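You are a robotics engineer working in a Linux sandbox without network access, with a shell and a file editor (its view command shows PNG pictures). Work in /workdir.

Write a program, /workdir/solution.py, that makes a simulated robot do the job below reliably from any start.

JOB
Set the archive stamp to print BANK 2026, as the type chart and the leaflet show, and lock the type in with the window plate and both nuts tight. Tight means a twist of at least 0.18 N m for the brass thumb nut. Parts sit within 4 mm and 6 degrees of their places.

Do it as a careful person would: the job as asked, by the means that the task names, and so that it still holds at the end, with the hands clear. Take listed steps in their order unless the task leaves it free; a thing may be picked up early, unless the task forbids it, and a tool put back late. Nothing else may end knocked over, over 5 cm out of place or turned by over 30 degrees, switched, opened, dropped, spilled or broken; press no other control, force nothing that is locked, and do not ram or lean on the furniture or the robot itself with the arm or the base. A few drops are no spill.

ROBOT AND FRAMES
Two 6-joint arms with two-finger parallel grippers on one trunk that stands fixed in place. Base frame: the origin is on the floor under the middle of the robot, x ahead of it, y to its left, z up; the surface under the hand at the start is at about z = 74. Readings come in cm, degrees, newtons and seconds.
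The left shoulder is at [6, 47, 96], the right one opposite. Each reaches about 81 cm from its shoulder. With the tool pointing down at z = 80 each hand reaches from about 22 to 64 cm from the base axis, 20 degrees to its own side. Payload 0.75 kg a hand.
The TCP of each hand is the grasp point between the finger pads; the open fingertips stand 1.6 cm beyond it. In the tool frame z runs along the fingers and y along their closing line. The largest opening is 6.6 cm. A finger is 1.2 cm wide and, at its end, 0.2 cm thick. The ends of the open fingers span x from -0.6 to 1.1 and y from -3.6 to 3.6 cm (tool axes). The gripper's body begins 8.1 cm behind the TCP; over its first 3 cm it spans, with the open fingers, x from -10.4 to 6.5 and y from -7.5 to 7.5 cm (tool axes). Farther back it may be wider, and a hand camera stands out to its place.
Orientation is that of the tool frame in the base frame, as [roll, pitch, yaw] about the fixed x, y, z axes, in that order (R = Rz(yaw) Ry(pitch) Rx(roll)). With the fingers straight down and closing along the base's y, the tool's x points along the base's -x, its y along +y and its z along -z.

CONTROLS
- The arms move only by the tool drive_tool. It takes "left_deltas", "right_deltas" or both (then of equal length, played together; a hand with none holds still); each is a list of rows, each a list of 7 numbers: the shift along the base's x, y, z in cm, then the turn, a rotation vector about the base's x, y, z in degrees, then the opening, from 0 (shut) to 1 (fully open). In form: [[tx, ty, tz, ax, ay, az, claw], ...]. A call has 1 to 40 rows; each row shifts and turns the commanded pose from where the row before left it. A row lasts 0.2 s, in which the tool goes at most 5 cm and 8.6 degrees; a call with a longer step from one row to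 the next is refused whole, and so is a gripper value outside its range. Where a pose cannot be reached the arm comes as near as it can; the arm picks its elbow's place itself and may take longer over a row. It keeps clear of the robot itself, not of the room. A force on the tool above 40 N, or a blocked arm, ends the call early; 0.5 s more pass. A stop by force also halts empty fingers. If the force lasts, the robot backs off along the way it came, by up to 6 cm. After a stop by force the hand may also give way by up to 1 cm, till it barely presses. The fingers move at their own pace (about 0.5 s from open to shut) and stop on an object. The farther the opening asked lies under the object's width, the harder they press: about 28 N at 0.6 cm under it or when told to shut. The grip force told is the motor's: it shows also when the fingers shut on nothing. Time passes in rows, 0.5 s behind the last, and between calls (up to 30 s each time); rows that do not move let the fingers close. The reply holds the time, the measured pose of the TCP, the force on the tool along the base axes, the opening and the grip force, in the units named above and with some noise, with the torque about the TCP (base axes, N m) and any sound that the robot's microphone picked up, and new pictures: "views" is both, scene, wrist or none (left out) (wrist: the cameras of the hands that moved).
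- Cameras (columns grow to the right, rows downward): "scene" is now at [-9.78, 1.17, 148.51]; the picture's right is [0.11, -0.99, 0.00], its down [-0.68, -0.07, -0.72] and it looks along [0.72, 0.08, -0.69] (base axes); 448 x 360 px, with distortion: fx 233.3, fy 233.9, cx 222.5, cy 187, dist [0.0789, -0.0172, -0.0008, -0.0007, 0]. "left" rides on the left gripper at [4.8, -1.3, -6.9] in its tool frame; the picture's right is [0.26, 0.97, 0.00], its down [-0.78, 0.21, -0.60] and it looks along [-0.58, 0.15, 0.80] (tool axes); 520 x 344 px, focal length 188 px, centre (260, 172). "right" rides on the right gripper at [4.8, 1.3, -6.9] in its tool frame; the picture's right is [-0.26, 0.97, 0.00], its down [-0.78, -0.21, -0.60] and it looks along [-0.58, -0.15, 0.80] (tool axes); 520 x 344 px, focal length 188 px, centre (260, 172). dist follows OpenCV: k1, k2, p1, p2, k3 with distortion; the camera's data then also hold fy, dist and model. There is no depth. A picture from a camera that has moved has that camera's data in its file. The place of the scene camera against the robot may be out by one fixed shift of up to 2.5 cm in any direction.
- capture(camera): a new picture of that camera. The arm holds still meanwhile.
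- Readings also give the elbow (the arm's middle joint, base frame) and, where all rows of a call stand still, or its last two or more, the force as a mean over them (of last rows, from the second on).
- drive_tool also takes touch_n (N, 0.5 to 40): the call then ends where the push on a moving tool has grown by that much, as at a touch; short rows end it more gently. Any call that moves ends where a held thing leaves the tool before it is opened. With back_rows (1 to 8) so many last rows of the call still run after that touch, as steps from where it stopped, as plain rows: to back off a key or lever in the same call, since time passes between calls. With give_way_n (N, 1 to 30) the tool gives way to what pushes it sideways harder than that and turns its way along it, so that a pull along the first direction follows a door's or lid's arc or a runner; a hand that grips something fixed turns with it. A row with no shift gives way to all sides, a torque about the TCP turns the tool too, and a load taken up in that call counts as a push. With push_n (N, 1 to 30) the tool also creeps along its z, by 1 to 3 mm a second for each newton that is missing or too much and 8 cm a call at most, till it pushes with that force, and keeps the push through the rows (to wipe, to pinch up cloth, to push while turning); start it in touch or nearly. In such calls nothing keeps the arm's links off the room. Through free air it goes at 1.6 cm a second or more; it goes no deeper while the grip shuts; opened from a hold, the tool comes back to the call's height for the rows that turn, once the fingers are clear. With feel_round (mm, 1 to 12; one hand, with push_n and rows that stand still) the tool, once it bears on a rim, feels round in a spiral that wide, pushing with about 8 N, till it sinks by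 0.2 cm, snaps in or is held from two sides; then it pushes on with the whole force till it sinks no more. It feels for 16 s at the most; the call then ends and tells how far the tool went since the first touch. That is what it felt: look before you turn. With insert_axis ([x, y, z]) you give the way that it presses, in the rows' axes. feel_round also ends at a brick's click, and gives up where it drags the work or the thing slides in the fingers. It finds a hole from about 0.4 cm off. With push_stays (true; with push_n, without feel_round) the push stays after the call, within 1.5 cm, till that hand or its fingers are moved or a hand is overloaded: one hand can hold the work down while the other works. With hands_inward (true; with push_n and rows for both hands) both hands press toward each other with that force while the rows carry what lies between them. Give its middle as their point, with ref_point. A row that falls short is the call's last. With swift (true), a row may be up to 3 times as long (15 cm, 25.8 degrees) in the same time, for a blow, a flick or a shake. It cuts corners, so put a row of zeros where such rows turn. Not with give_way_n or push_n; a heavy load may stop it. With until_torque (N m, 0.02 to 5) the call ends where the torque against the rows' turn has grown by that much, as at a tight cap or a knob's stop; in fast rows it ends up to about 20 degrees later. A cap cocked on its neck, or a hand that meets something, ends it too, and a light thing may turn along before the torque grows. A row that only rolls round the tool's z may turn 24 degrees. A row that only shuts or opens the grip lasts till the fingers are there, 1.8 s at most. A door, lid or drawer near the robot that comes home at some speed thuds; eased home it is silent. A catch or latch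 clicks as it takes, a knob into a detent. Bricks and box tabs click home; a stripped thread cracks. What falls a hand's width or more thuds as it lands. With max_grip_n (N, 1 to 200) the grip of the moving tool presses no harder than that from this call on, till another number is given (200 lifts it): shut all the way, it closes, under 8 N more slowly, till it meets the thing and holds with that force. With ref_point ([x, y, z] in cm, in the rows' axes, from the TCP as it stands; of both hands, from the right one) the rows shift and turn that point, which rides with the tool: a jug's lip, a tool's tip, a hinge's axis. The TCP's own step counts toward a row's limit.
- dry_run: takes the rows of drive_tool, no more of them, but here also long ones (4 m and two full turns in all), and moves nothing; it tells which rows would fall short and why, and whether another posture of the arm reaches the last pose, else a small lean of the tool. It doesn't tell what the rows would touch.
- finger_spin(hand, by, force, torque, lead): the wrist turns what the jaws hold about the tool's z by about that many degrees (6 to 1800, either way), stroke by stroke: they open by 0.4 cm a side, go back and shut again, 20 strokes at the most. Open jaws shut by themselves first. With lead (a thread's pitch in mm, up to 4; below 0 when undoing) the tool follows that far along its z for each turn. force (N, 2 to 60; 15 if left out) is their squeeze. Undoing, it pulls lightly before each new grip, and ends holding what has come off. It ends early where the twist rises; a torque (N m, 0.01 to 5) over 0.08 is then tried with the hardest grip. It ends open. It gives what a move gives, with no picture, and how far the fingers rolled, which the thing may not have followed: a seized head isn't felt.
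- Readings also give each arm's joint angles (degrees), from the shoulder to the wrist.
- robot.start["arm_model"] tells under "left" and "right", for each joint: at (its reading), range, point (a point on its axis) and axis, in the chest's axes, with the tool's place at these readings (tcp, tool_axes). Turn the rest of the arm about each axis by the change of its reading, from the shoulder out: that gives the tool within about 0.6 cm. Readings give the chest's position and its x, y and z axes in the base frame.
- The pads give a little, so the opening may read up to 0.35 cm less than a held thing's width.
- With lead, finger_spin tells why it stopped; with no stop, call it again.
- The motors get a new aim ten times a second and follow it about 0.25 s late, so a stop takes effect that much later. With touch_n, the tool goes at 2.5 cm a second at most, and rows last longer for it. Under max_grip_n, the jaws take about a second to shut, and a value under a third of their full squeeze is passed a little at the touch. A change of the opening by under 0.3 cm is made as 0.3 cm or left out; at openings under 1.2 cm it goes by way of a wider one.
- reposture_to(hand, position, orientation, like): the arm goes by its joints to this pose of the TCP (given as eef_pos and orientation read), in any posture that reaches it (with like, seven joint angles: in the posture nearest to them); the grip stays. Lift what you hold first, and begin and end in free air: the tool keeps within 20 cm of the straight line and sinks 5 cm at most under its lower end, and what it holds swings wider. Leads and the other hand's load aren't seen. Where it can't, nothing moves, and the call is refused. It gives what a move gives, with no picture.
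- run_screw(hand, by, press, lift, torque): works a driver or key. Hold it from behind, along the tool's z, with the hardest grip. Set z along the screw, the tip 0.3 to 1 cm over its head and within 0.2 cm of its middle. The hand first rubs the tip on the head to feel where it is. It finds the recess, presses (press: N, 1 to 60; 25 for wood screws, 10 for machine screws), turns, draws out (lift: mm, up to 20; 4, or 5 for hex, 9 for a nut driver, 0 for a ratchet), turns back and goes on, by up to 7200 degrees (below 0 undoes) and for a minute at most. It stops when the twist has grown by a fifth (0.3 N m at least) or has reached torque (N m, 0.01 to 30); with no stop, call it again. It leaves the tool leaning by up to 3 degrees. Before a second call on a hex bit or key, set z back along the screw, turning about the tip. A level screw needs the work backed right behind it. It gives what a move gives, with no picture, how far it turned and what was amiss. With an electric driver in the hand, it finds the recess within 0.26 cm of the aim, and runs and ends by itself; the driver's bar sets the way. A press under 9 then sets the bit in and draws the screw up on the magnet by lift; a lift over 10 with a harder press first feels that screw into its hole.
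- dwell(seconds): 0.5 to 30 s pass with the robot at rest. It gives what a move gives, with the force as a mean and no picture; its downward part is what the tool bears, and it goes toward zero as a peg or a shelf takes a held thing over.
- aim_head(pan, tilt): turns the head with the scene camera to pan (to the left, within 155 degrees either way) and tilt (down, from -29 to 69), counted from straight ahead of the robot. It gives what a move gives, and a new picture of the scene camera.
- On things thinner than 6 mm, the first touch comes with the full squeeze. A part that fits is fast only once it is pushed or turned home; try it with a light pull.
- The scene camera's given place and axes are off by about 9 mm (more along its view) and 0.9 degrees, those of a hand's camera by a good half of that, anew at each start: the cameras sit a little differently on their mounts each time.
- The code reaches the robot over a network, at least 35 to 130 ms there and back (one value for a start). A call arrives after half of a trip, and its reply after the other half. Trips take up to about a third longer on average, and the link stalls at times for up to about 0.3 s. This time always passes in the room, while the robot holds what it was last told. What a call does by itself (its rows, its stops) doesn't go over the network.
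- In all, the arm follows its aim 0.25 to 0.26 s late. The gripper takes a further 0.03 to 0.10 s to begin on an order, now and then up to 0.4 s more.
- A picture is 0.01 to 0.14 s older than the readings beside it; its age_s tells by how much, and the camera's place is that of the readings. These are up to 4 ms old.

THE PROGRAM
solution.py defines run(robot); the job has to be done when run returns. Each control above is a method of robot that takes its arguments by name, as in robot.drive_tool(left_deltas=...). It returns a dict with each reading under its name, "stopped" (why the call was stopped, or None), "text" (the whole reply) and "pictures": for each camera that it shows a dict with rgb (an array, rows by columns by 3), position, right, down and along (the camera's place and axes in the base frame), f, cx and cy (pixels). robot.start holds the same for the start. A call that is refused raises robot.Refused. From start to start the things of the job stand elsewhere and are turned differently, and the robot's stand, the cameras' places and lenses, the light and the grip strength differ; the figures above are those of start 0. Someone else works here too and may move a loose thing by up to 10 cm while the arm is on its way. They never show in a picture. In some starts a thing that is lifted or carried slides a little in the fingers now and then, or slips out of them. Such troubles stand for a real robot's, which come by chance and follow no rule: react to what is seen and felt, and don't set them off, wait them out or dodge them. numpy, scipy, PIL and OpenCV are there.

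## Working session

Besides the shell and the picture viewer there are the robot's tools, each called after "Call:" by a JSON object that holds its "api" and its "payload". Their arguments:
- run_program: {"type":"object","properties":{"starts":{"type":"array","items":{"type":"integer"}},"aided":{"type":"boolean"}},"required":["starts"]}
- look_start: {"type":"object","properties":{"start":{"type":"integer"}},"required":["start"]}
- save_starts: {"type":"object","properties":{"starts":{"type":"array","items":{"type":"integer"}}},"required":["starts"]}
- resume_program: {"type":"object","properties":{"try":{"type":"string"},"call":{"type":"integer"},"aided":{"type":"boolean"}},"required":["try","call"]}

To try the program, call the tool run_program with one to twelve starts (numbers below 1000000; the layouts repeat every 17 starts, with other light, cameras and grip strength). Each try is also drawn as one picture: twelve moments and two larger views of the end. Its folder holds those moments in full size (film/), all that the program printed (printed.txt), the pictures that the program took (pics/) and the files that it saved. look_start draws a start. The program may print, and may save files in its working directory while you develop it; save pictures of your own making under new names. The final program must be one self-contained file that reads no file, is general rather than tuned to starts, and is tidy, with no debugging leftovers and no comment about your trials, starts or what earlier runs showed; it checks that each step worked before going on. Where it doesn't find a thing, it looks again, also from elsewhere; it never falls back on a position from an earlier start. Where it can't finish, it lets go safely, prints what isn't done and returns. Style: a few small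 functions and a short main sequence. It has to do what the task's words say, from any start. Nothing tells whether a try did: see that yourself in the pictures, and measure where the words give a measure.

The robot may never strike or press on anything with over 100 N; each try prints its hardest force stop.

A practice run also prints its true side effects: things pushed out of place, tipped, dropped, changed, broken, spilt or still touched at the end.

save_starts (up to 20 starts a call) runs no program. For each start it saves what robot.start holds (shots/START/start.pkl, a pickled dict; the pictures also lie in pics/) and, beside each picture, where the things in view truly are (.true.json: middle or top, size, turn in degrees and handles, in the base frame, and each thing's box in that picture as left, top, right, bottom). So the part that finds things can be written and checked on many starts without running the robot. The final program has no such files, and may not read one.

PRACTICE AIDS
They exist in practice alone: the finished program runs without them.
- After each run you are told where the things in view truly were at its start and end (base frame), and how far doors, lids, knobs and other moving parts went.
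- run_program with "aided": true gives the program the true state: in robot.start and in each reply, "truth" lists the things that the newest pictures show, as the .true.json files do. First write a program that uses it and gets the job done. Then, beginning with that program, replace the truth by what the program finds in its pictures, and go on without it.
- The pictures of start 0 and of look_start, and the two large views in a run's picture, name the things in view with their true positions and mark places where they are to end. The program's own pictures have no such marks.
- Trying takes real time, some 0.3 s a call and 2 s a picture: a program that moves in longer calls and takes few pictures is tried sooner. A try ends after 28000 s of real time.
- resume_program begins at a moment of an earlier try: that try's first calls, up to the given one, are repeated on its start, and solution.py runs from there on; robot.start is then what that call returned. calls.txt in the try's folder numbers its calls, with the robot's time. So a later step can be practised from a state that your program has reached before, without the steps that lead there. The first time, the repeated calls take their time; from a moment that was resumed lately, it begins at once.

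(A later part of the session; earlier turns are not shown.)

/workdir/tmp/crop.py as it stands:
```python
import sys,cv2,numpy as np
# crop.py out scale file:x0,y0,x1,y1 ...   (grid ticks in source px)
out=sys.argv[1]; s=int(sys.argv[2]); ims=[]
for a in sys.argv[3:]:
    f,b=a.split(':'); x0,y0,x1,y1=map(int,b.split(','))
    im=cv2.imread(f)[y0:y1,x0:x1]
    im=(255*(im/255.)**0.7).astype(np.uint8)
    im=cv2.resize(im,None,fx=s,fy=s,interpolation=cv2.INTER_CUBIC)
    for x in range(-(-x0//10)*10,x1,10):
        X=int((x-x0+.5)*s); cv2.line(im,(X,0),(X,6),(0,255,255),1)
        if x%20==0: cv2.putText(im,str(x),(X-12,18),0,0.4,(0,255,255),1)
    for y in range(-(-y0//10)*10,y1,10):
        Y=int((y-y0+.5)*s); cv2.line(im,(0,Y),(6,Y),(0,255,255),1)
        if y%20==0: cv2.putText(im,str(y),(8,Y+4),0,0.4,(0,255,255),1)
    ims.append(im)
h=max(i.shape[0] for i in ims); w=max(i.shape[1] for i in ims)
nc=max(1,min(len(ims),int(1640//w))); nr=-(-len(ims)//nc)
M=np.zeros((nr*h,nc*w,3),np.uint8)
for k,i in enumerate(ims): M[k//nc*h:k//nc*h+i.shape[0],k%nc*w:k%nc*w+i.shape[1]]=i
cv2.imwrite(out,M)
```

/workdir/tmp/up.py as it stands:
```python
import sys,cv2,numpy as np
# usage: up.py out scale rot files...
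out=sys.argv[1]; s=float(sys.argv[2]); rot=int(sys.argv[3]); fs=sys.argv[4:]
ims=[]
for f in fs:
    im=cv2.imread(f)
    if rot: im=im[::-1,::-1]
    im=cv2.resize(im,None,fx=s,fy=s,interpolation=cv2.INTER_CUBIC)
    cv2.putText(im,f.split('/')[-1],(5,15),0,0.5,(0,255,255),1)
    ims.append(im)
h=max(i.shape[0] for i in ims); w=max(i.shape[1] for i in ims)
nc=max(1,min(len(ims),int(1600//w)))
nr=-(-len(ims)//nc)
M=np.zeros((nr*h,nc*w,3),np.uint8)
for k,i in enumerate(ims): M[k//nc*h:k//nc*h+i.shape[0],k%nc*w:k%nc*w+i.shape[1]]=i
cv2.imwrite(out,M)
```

```bash
cd /workdir; cat $(ls -d runs/* | tail -1)/printed.txt | cut -c1-200 | head -50
```

```text
right [ 30. -30.  92.] k 0 err [ 0.1   0.03 -0.88 -0.81  0.28  0.2 ] mid [ 0.27  1.45  0.3  -0.28 -1.06  0.32]
left [28. 30. 90.] k 1 err [-0.24  0.12 -0.72  0.96  0.97 -0.13] mid [ 0.06  0.17  0.25 -0.19 -0.1  -0.13]
right [ 28. -32.  90.] k 1 err [-0.51 -0.11 -0.54 -0.7   1.32 -0.55] mid [ 0.58  1.99  0.19 -0.65 -1.15  0.86]
left [47.  10.  91.4] k 4 err [-0.07 -0.32 -0.12 -0.63 -0.25 -0.33] mid [ 0.2  -0.4  -1.19  0.44  0.27 -0.02]
left [47.  10.  85.4] k 4 err [ 0.31  0.24 -0.04  0.14 -0.38  0.5 ] mid [-0.28 -0.45 -1.13  0.12  0.28  0.14]
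left [46.68 19.   81.17] k 4 err [-0.19 -0.05 -0.45  0.56  0.16 -0.31] mid [ 0.04 -0.32 -0.92 -0.03  0.59 -0.05]
left [43.31 19.   81.03] k 4 err [-0.17 -0.04  0.29 -0.11  0.1  -0.35] mid [-0.08 -0.88 -0.82  1.25  0.42 -0.94]
left [44.51 19.49 81.34] k 4 err [-0.06 -0.15 -0.1  -0.34 -0.04  0.06] mid [ 0.44 -0.87 -0.86 -0.58  0.39  1.18]
left [45.   19.69 81.34] k 4 err [-0.35 -0.03  0.08  0.22  0.1  -0.31] mid [ 0.66 -1.74  0.5  -1.14 -0.5   1.38]
left [45.   10.69 81.34] k 4 err [-0.15  0.21 -0.12  0.28  0.84 -0.3 ] mid [ 0.27 -1.21 -0.16 -0.75 -0.37  0.62]
left [45.    4.04 81.26] k 4 err [ 0.33 -0.31  0.42 -0.77 -0.65 -0.33] mid [ 0.25 -1.48 -0.73 -0.78 -0.17  0.19]
left [44.03  2.97 81.16] k 4 err [ 0.31 -0.2   0.53 -0.49  0.21  0.32] mid [ 0.07 -0.93 -1.34 -0.22  0.75  0.56]
left [43.63  4.   81.16] k 4 err [-0.12 -0.29 -0.45  0.02 -0.31 -0.26] mid [ 0.19 -0.37 -1.45  0.05  0.47  0.22]
left [45.  10.  81.4] k 4 err [ 0.07  0.    0.35 -0.5   0.02  0.34] mid [-0.08 -1.39 -0.79  0.5   0.06  0.03]
left [45.  10.  82.4] k 4 err [ 0.26  0.39 -0.41  0.32 -0.01 -0.17] mid [-0.23 -1.26  0.07  0.54 -0.48 -0.44]
left [45.    6.69 81.34] k 4 err [-0.15  0.09 -0.54  0.24  0.7  -0.06] mid [-0.08 -1.1   0.18  1.11 -0.92 -0.68]
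left [45.   12.69 81.34] k 4 err [ 0.34  0.1  -0.12 -0.06 -0.4   0.09] mid [-0.36 -1.04 -0.24  1.02 -0.77 -0.82]
left [45.  19.  81.4] k 4 err [ 0.39 -0.17 -0.21 -0.42 -0.26 -0.09] mid [-0.41 -0.99 -0.1   0.8  -1.05 -0.77]
left [45.   12.08 89.22] k 4 err [ 0.11  0.13 -0.05 -0.18  0.22  0.16] mid [-0.38 -1.73  0.51  0.98 -0.76 -0.66]
left [59.6 39.4 89.7] k 4 err [-0.06 -0.31 -0.   -0.13 -0.27  0.37] mid [ 0.25 -1.03 -0.87 -0.19  0.42  0.64]
left [59.56 39.02 83.7 ] k 4 err [-0.16  0.17  0.1   0.54  0.34  0.18] mid [ 0.03 -1.31 -0.54 -0.55  0.7   0.48]
left [55.2  30.7  79.64] k 4 err [-0.2  -0.26 -0.06  0.14 -0.32 -0.23] mid [ 0.33 -0.97 -0.64 -0.73  0.17  0.83]
left [58.64 48.37 79.64] k 4 err [ 0.14  0.46  0.35  0.52 -0.32 -0.6 ] mid [-0.26 -1.1  -1.   -0.76  0.53  0.04]
left [57.6 39.4 80.7] k 4 err [ 0.21 -0.29  0.14 -0.38 -0.49 -0.48] mid [ 0.3  -1.14 -0.68 -0.69 -0.42  0.63]
left [57.6 39.4 80.7] k 4 err [ 0.    0.3  -0.06  0.4  -0.   -0.32] mid [ 0.21 -1.18  0.4  -1.02 -0.98  0.71]
left [55.88 30.57 79.7 ] k 4 err [ 0.15 -0.18 -0.04 -0.47 -0.41  0.18] mid [ 0.28 -1.27  0.48 -0.67 -1.53  0.78]
left [59.32 48.23 79.7 ] k 4 err [-0.03  0.35 -0.03 -0.4   0.1  -0.01] mid [-0.11 -1.56  0.53 -0.3  -1.34  0.19]
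left [57.6 39.4 80.7] k 4 err [ 0.08  0.26  0.07  0.39 -0.21 -0.07] mid [-0.24 -1.13 -0.57  0.46  0.2  -0.38]
left [43.11 34.91 79.87] k 4 err [-0.22  0.47 -0.58  0.36  0.23 -0.07] mid [ 0.36 -0.52  0.56 -1.41 -1.22  1.5 ]
left [41.92 37.02 79.89] k 4 err [ 0.03  0.11 -0.54 -0.26  0.34  0.08] mid [ 0.14  0.31 -0.71 -1.63 -0.01  1.76]
left [42.9  37.98 79.77] k 4 err [ 0.03  0.13  0.18  0.41 -0.02  0.26] mid [ 0.44 -1.41 -0.21 -0.38 -0.79  0.8 ]
left [48.96 35.91 79.87] k 4 err [-0.06  0.03  0.18 -0.04  0.14 -0.18] mid [ 0.39 -1.38  0.02 -0.69 -0.55  0.63]
left [48.12 38.19 79.89] k 4 err [-0.1  -0.19 -0.44  0.    0.54 -0.21] mid [ 0.65 -0.43 -0.55 -1.75 -0.13  2.16]
left [40.82 44.23 79.87] k 4 err [-0.04  0.13  0.26 -0.36 -0.42  0.85] mid [ 0.4  -1.09  0.02 -0.85 -0.39  1.41]
left [39.01 45.85 79.89] k 4 err [ 0.12  0.23 -0.35  0.03  0.38  0.28] mid [ 0.4   0.04 -0.81 -3.86  0.18  4.41]
left [35.2  30.02 79.87] k 4 err [ 0.09 -0.07  0.26 -0.49 -0.44 -0.11] mid [ 0.39 -0.95  0.19 -1.19 -0.79  1.3 ]
left [35.06 32.44 79.89] k 4 err [-0.09 -0.   -0.42  0.12  0.84  0.08] mid [ 0.79  0.35 -0.73 -2.12 -0.41  2.78]
left [33.11 25.12 79.87] k 4 err [-0.11  0.07  0.32 -0.12 -0.08  0.07] mid [ 0.61 -1.01 -0.06 -0.77  0.05  1.11]
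left [32.34 27.42 79.89] k 4 err [-0.14  0.02 -0.4   0.58  0.3  -0.12] mid [ 0.92  0.45 -0.69 -5.03 -0.08  5.87]
left [33.48 28.17 79.77] k 4 err [ 0.32 -0.05  0.49 -0.68 -0.56 -0.1 ] mid [ 0.28 -0.91 -0.14  0.39 -1.08 -0.23]
left [36.01 18.38 79.87] k 4 err [-0.23  0.5  -0.2   1.12  0.46 -0.54] mid [ 0.49 -0.87  0.37 -1.3  -0.46  1.4 ]
left [36.38 20.78 79.89] k 4 err [ 0.07 -0.04 -0.36  0.11  0.59  0.2 ] mid [ 0.6  -0.25 -0.74 -1.94 -0.14  2.73]
left [30. 40. 92.] k 0 err [-0.54 -0.52 -0.69 -1.2   1.81 -1.12] mid [ 0.75  0.65 -0.13 -0.03 -0.28  0.86]
right [29.4  -5.22 80.22] k 4 err [ 0.12  0.16 -0.19  0.1  -0.56  0.3 ] mid [ 0.84  0.23 -0.27 -2.56 -2.04  2.34]
right [28.36 -6.2  79.89] k 4 err [ 0.15 -0.09 -0.23  0.15 -0.06 -0.18] mid [ 0.02  1.08 -1.45 -1.28  0.09  1.29]
right [37.85 -8.63 80.2 ] k 4 err [ 0.32  0.1   0.08  0.28 -0.79  0.34] mid [ 0.73  0.02 -0.18 -2.34 -1.78  1.65]
right [36.36 -9.5  79.89] k 4 err [-0.46 -0.21 -0.23 -0.67  0.2   0.23] mid [ 0.69  0.51 -0.34 -2.61  0.44  2.44]
right [ 39.28 -16.63  80.22] k 4 err [ 0.67  0.31  0.51  0.38 -0.59  0.39] mid [ 0.68 -0.15  0.48 -1.97 -3.28  1.46]
right [ 38.36 -17.6   79.89] k 4 err [-0.    0.2  -0.27  0.05 -0.51  1.12] mid [ 0.77  1.35 -1.11 -4.33 -0.37  3.83]
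right [ 49.12 -16.13  80.22] k 4 err [-0.   -0.03  0.15 -0.24  0.07 -0.2 ] mid [ 0.86 -0.59  0.85 -1.69 -2.99  1.49]
```

```bash
cd /workdir; cat > tmp/t.py <<'EOF'
import pickle,numpy as np
np.set_printoptions(precision=2,suppress=True,linewidth=220,formatter={'float':lambda x:'%5.2f'%x})
LOG,SH=pickle.load(open('runs/005_start13/log.pkl','rb'))
for l in LOG[5:45]:
    print(l['k'],'want',np.clip(l['qt']-l['q0'],-9,9),'did',np.clip(l['q']-l['q0'],-9,9),'off',l['qc']-l['q'])
print(SH[0]['keys'])
EOF
python3 tmp/t.py
```

```text
0 want [ 9.00  9.00 -9.00 -7.35  9.00  9.00] did [ 9.00  9.00 -9.00 -7.74  9.00  9.00] off [ 0.34 -0.01 -0.51 -0.09 -0.00  0.36]
1 want [ 0.05 -1.49 -0.11  0.40 -0.23  0.18] did [ 0.18 -2.74  0.99  0.48 -1.89  0.08] off [ 0.21 -1.36 -1.61  0.43  1.00  0.46]
2 want [-0.13  1.26 -1.10 -0.08  1.66  0.10] did [-0.50  1.34 -0.31 -0.34  1.98  0.17] off [ 0.14  1.17 -2.41  0.08  1.34  0.39]
3 want [ 0.37 -0.08 -0.79  0.25 -0.32 -0.07] did [ 0.71  0.07 -0.91  0.50 -0.51 -0.11] off [ 0.24 -1.58 -2.29  0.44  0.86 -0.16]
4 want [-0.34 -0.14  0.12 -0.24  0.19  0.04] did [-0.53 -0.02 -0.32 -0.55  1.11  0.20] off [-0.02 -1.70 -0.54  0.14  0.60  0.28]
0 want [ 0.19  2.32  7.49  0.30 -9.00 -0.16] did [ 0.64  2.20  8.04  0.45 -9.00 -0.20] off [-0.03  1.02 -1.09  0.59 -0.02 -0.29]
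1 want [-0.46  0.12 -0.55 -0.14  0.04  0.04] did [-0.70  0.22 -0.50 -0.24 -0.33  0.23] off [-0.23  0.92 -2.44  0.09  1.01  0.13]
2 want [ 0.24 -0.10 -0.05  0.10  0.37 -0.19] did [ 0.44 -0.04 -1.00  0.35  1.10 -0.27] off [ 0.02 -1.74 -1.49  0.44  0.28 -0.38]
3 want [-0.19 -0.06  0.95 -0.25 -0.73  0.09] did [-0.38 -0.03  1.29 -0.59 -1.33  0.18] off [-0.23 -1.77 -0.53  0.19  0.21  0.12]
4 want [ 0.19 -0.03 -0.34  0.34  0.60 -0.09] did [ 0.46 -0.05 -0.38  0.71  0.86 -0.40] off [-0.06 -1.75 -1.78  0.42  0.61 -0.16]
0 want [-9.00 -3.09  9.00  5.19 -3.70 -9.00] did [-9.00 -2.99  9.00  5.40 -3.92 -9.00] off [-0.13 -1.85 -0.13  0.20  0.17 -0.03]
1 want [ 0.37 -0.10  0.35 -0.21  0.22  0.14] did [ 0.48 -0.03  0.17 -0.61  0.68  0.77] off [ 0.20 -1.92  0.05  0.00  0.37 -0.06]
2 want [-0.11 -0.07  0.18  0.40 -0.46 -0.63] did [-0.25 -0.14  0.53  0.75 -0.99 -1.19] off [-0.09 -1.85 -0.30  0.25  0.23 -0.09]
3 want [ 0.15  0.07 -0.35 -0.35  0.52  0.56] did [ 0.56  0.31 -0.34 -0.77  0.37  0.99] off [-0.06  0.51 -1.60  0.07  1.04  0.09]
4 want [-0.41 -0.24 -0.00  0.42  0.16 -0.42] did [-0.72 -0.71 -0.07  0.82  0.28 -0.59] off [-0.18 -1.62 -0.88  0.27  0.92 -0.35]
0 want [ 9.00 -9.00  9.00 -9.00 -9.00  9.00] did [ 9.00 -9.00  9.00 -9.00 -9.00  9.00] off [ 0.07 -1.62 -0.17  0.37 -0.06 -0.22]
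1 want [-0.19  0.01  0.10  0.70 -0.32 -0.47] did [-0.19  0.00  0.46  0.68 -0.44 -0.61] off [-0.36 -0.31 -0.54  0.99  0.06 -0.68]
2 want [ 0.01  0.00 -0.37  0.02  0.12  0.14] did [-0.08 -0.00 -0.87  0.02  0.14  0.43] off [-0.05 -0.30 -1.33  0.69  0.70 -0.38]
3 want [ 0.09  0.01  0.51  0.00 -0.02 -0.29] did [ 0.16 -0.03  0.93  0.08 -0.03 -0.81] off [ 0.05 -0.27 -0.45  0.62  0.38 -0.46]
4 want [-0.07  0.04 -0.42 -0.07  0.01  0.52] did [-0.16  0.62 -0.71 -0.67 -0.08  1.30] off [-0.30  0.42 -1.47  0.95  0.46 -0.64]
0 want [-9.00  2.35 -9.00  9.00  9.00 -9.00] did [-9.00  2.35 -9.00  9.00  9.00 -9.00] off [ 0.15  0.42 -1.36 -0.68  0.61  0.81]
1 want [ 0.45  0.00  0.11 -2.23 -0.14  2.04] did [ 0.60  0.07  0.37 -2.36 -0.51  2.05] off [ 0.43 -0.94 -0.32 -1.14  0.33  1.40]
2 want [-0.16 -0.07 -0.26  0.14  0.37 -0.00] did [-0.21 -0.06 -1.38 -0.03  1.18  0.34] off [ 0.04 -2.22 -0.49 -0.37  0.18  0.76]
3 want [ 0.05 -0.01  1.12  0.17 -0.81 -0.34] did [-0.03 -0.04  2.29  0.44 -1.79 -0.66] off [ 0.56 -0.89 -0.36 -0.64  0.50  0.95]
4 want [ 0.08  0.03 -1.16 -0.27  0.99  0.32] did [-0.01 -0.04 -1.31 -0.62  1.43  0.39] off [ 0.66 -0.83 -1.51 -0.88  0.72  1.48]
0 want [-3.26  2.82 -4.92  8.81  6.95 -9.00] did [-3.30  3.36 -5.89  9.00  7.77 -9.00] off [ 0.25 -0.11 -0.54 -0.86 -0.10  1.01]
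1 want [ 0.04 -0.54  0.97 -0.58 -0.82  0.13] did [ 0.12 -0.91  1.12 -1.02 -0.67  0.51] off [ 0.61 -2.33  0.61 -1.03 -0.90  1.22]
2 want [-0.08  0.38 -0.15  0.44 -0.14 -0.39] did [-0.17  0.93 -0.61  0.79 -0.22 -0.81] off [ 0.25 -0.29 -0.24 -0.78 -0.83  1.04]
3 want [ 0.08 -0.56  0.46 -0.35  0.07  0.42] did [ 0.21 -0.82  0.91 -0.48  0.12  0.50] off [ 0.57 -2.62  0.60 -1.25 -0.22  1.56]
4 want [-0.12  0.26 -0.46  0.12 -0.05 -0.08] did [-0.43  0.68 -1.01  0.31 -0.10 -0.19] off [ 0.44 -0.44 -0.15 -0.84 -0.83  1.08]
0 want [ 8.97  8.47 -9.00 -2.13  6.49  9.00] did [ 9.00  8.13 -9.00 -2.61  6.60  9.00] off [ 0.59 -0.10 -0.64 -0.96 -0.27  1.27]
1 want [-0.28  0.34 -0.50  0.48 -0.11 -0.41] did [-0.51  0.17 -0.23  0.81 -0.38 -0.52] off [ 0.38  0.07 -0.91 -0.68 -0.66  0.77]
2 want [ 0.23  0.17 -0.27 -0.33  0.27  0.11] did [ 0.56  0.24 -0.34 -0.59  0.13  0.40] off [ 0.49  0.00 -0.83 -1.02  0.14  1.08]
3 want [-0.33 -0.07  0.08  0.27  0.14 -0.29] did [-0.54  0.02 -0.06  0.68  1.17 -0.70] off [ 0.26 -2.69  0.61 -0.83 -0.89  0.89]
4 want [ 0.21 -0.09  0.14 -0.41 -1.03  0.41] did [ 0.42 -0.27  0.25 -0.79 -1.87  0.98] off [ 0.49 -2.51  0.49 -1.05 -0.70  0.92]
0 want [ 3.79  7.28 -9.00  3.81  2.69  2.41] did [ 3.74  7.55 -9.00  4.09  2.82  2.21] off [ 0.55 -0.18 -0.70 -0.73 -0.18  1.12]
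1 want [ 0.05 -0.27  0.10 -0.28 -0.13  0.20] did [ 0.04 -0.07  0.12 -0.38 -0.47  0.02] off [ 0.56 -2.98  0.59 -1.23 -0.50  1.30]
2 want [ 0.01 -0.20 -0.01  0.11  0.33  0.18] did [ 0.00 -0.43  0.02  0.08  0.79  0.51] off [ 0.35 -2.76 -0.10 -0.60 -0.30  0.97]
3 want [ 0.01  0.22 -0.03  0.03 -0.46 -0.33] did [ 0.07  0.25 -0.11 -0.00 -1.11 -0.37] off [ 0.28 -0.18 -0.65 -0.87 -0.31  0.42]
4 want [-0.06 -0.02  0.08  0.03  0.65  0.05] did [ 0.00 -0.02  0.80 -0.20  0.83  0.58] off [ 0.03 -1.48 -0.08 -0.67  0.16  0.49]
['stopped', 'text', 'taken', 'truth', 'pictures']
```

```bash
cd /workdir; mkdir -p tmp/g; cat > tmp/t.py <<'EOF'
import pickle,numpy as np,cv2
LOG,SH=pickle.load(open('runs/005_start13/log.pkl','rb'))
for i,s in enumerate(SH):
    cv2.imwrite(f"tmp/g/{i:02d}.png",s['pic']['rgb'][...,::-1])
print([(i,s['tag'],s['width']) for i,s in enumerate(SH)])
EOF
python3 tmp/t.py; python3 tmp/crop.py tmp/a.png 2 tmp/g/00.png:100,60,500,344 tmp/g/02.png:100,60,500,344 tmp/g/04.png:100,60,500,344 tmp/g/06.png:100,60,500,344 tmp/g/07.png:60,60,460,344 tmp/g/11.png:60,60,460,344
```

```text
[(0, 'finger', 6.59), (1, 'finger', 5.51), (2, 'finger', 4.4), (3, 'finger', 3.29), (4, 'finger', 2.18), (5, 'finger', 1.29), (6, 'finger', 0.0), (7, 'finger', 6.59), (8, 'finger', 5.51), (9, 'finger', 4.4), (10, 'finger', 3.29), (11, 'finger', 2.18), (12, 'finger', 1.29), (13, 'finger', 0.0), (14, 'block', 6.59), (15, 'block', 6.59), (16, 'block', 6.59), (17, 'block', 6.59), (18, 'block', 6.59), (19, 'block', 6.59), (20, 'block', 6.59), (21, 'block', 6.59), (22, 'block', 6.59), (23, 'block', 6.59), (24, 'block', 6.59), (25, 'block', 6.59), (26, 'block', 6.59), (27, 'block', 6.59), (28, 'block', 6.59), (29, 'block', 6.59), (30, 'plate', 6.59), (31, 'plate', 6.59), (32, 'plate', 6.59), (33, 'plate',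 6.59), (34, 'plate', 6.59), (35, 'plate', 6.59), (36, 'plate', 6.59), (37, 'plate', 6.59), (38, 'plate', 6.59), (39, '5', 6.59), (40, '5', 6.59), (41, '5', 6.59), (42, 'B', 6.59), (43, 'B', 6.59), (44, '2', 6.59), (45, '2', 6.59), (46, 'N', 6.59), (47, 'N', 6.59), (48, 'S', 6.59), (49, 'S', 6.59), (50, 'S', 6.59), (51, '0', 6.59), (52, '0', 6.59), (53, 'A', 6.59), (54, 'A', 6.59), (55, 'K', 6.59), (56, 'K', 6.59), (57, '2', 6.59), (58, '2', 6.59), (59, 'X', 6.59), (60, 'X', 6.59), (61, '6', 6.59), (62, '6', 6.59), (63, 'nut', 6.59), (64, 'nut', 6.59), (65, 'nut', 6.59), (66, 'block', 6.59), (67, 'block', 6.59), (68, 'block', 6.59), (69, 'block', 6.59)]
```

View /workdir/tmp/a.png

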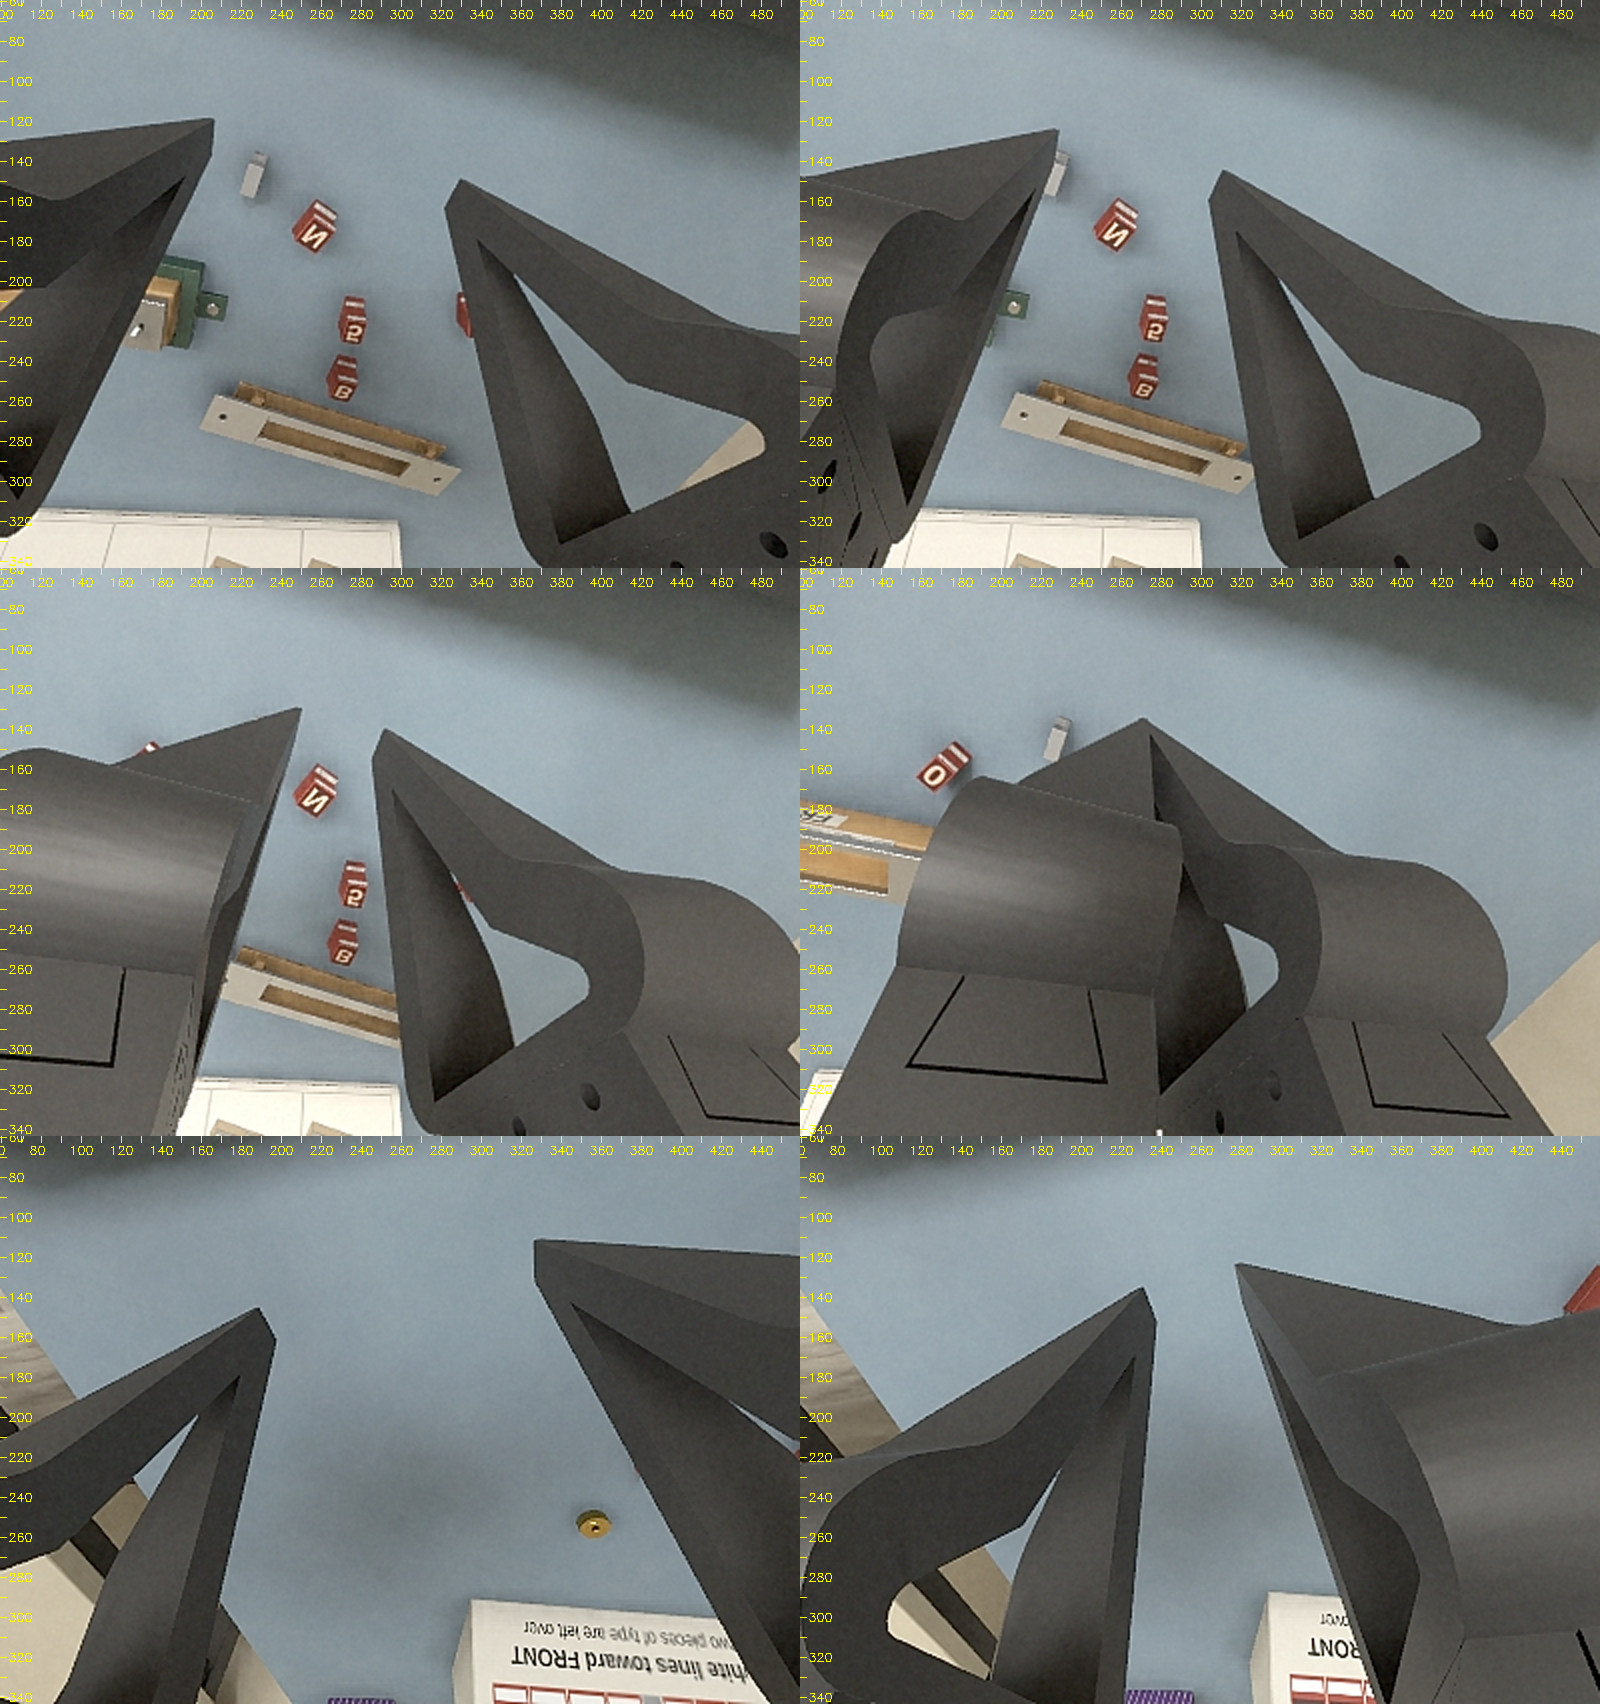

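```bash
cd /workdir; python3 tmp/up.py tmp/a.png 1 1 $(for i in 14 16 17 19 21 22 23 24 26 27 28 29 31 32 36; do echo tmp/g/$i.png; done); python3 tmp/crop.py tmp/b.png 4 $(for i in 39 40 41 42 44 46 48 49 50 51 53 55 59 61 63 64; do echo tmp/g/$i.png:215,70,315,170; done)
```

```text
(no output)
```

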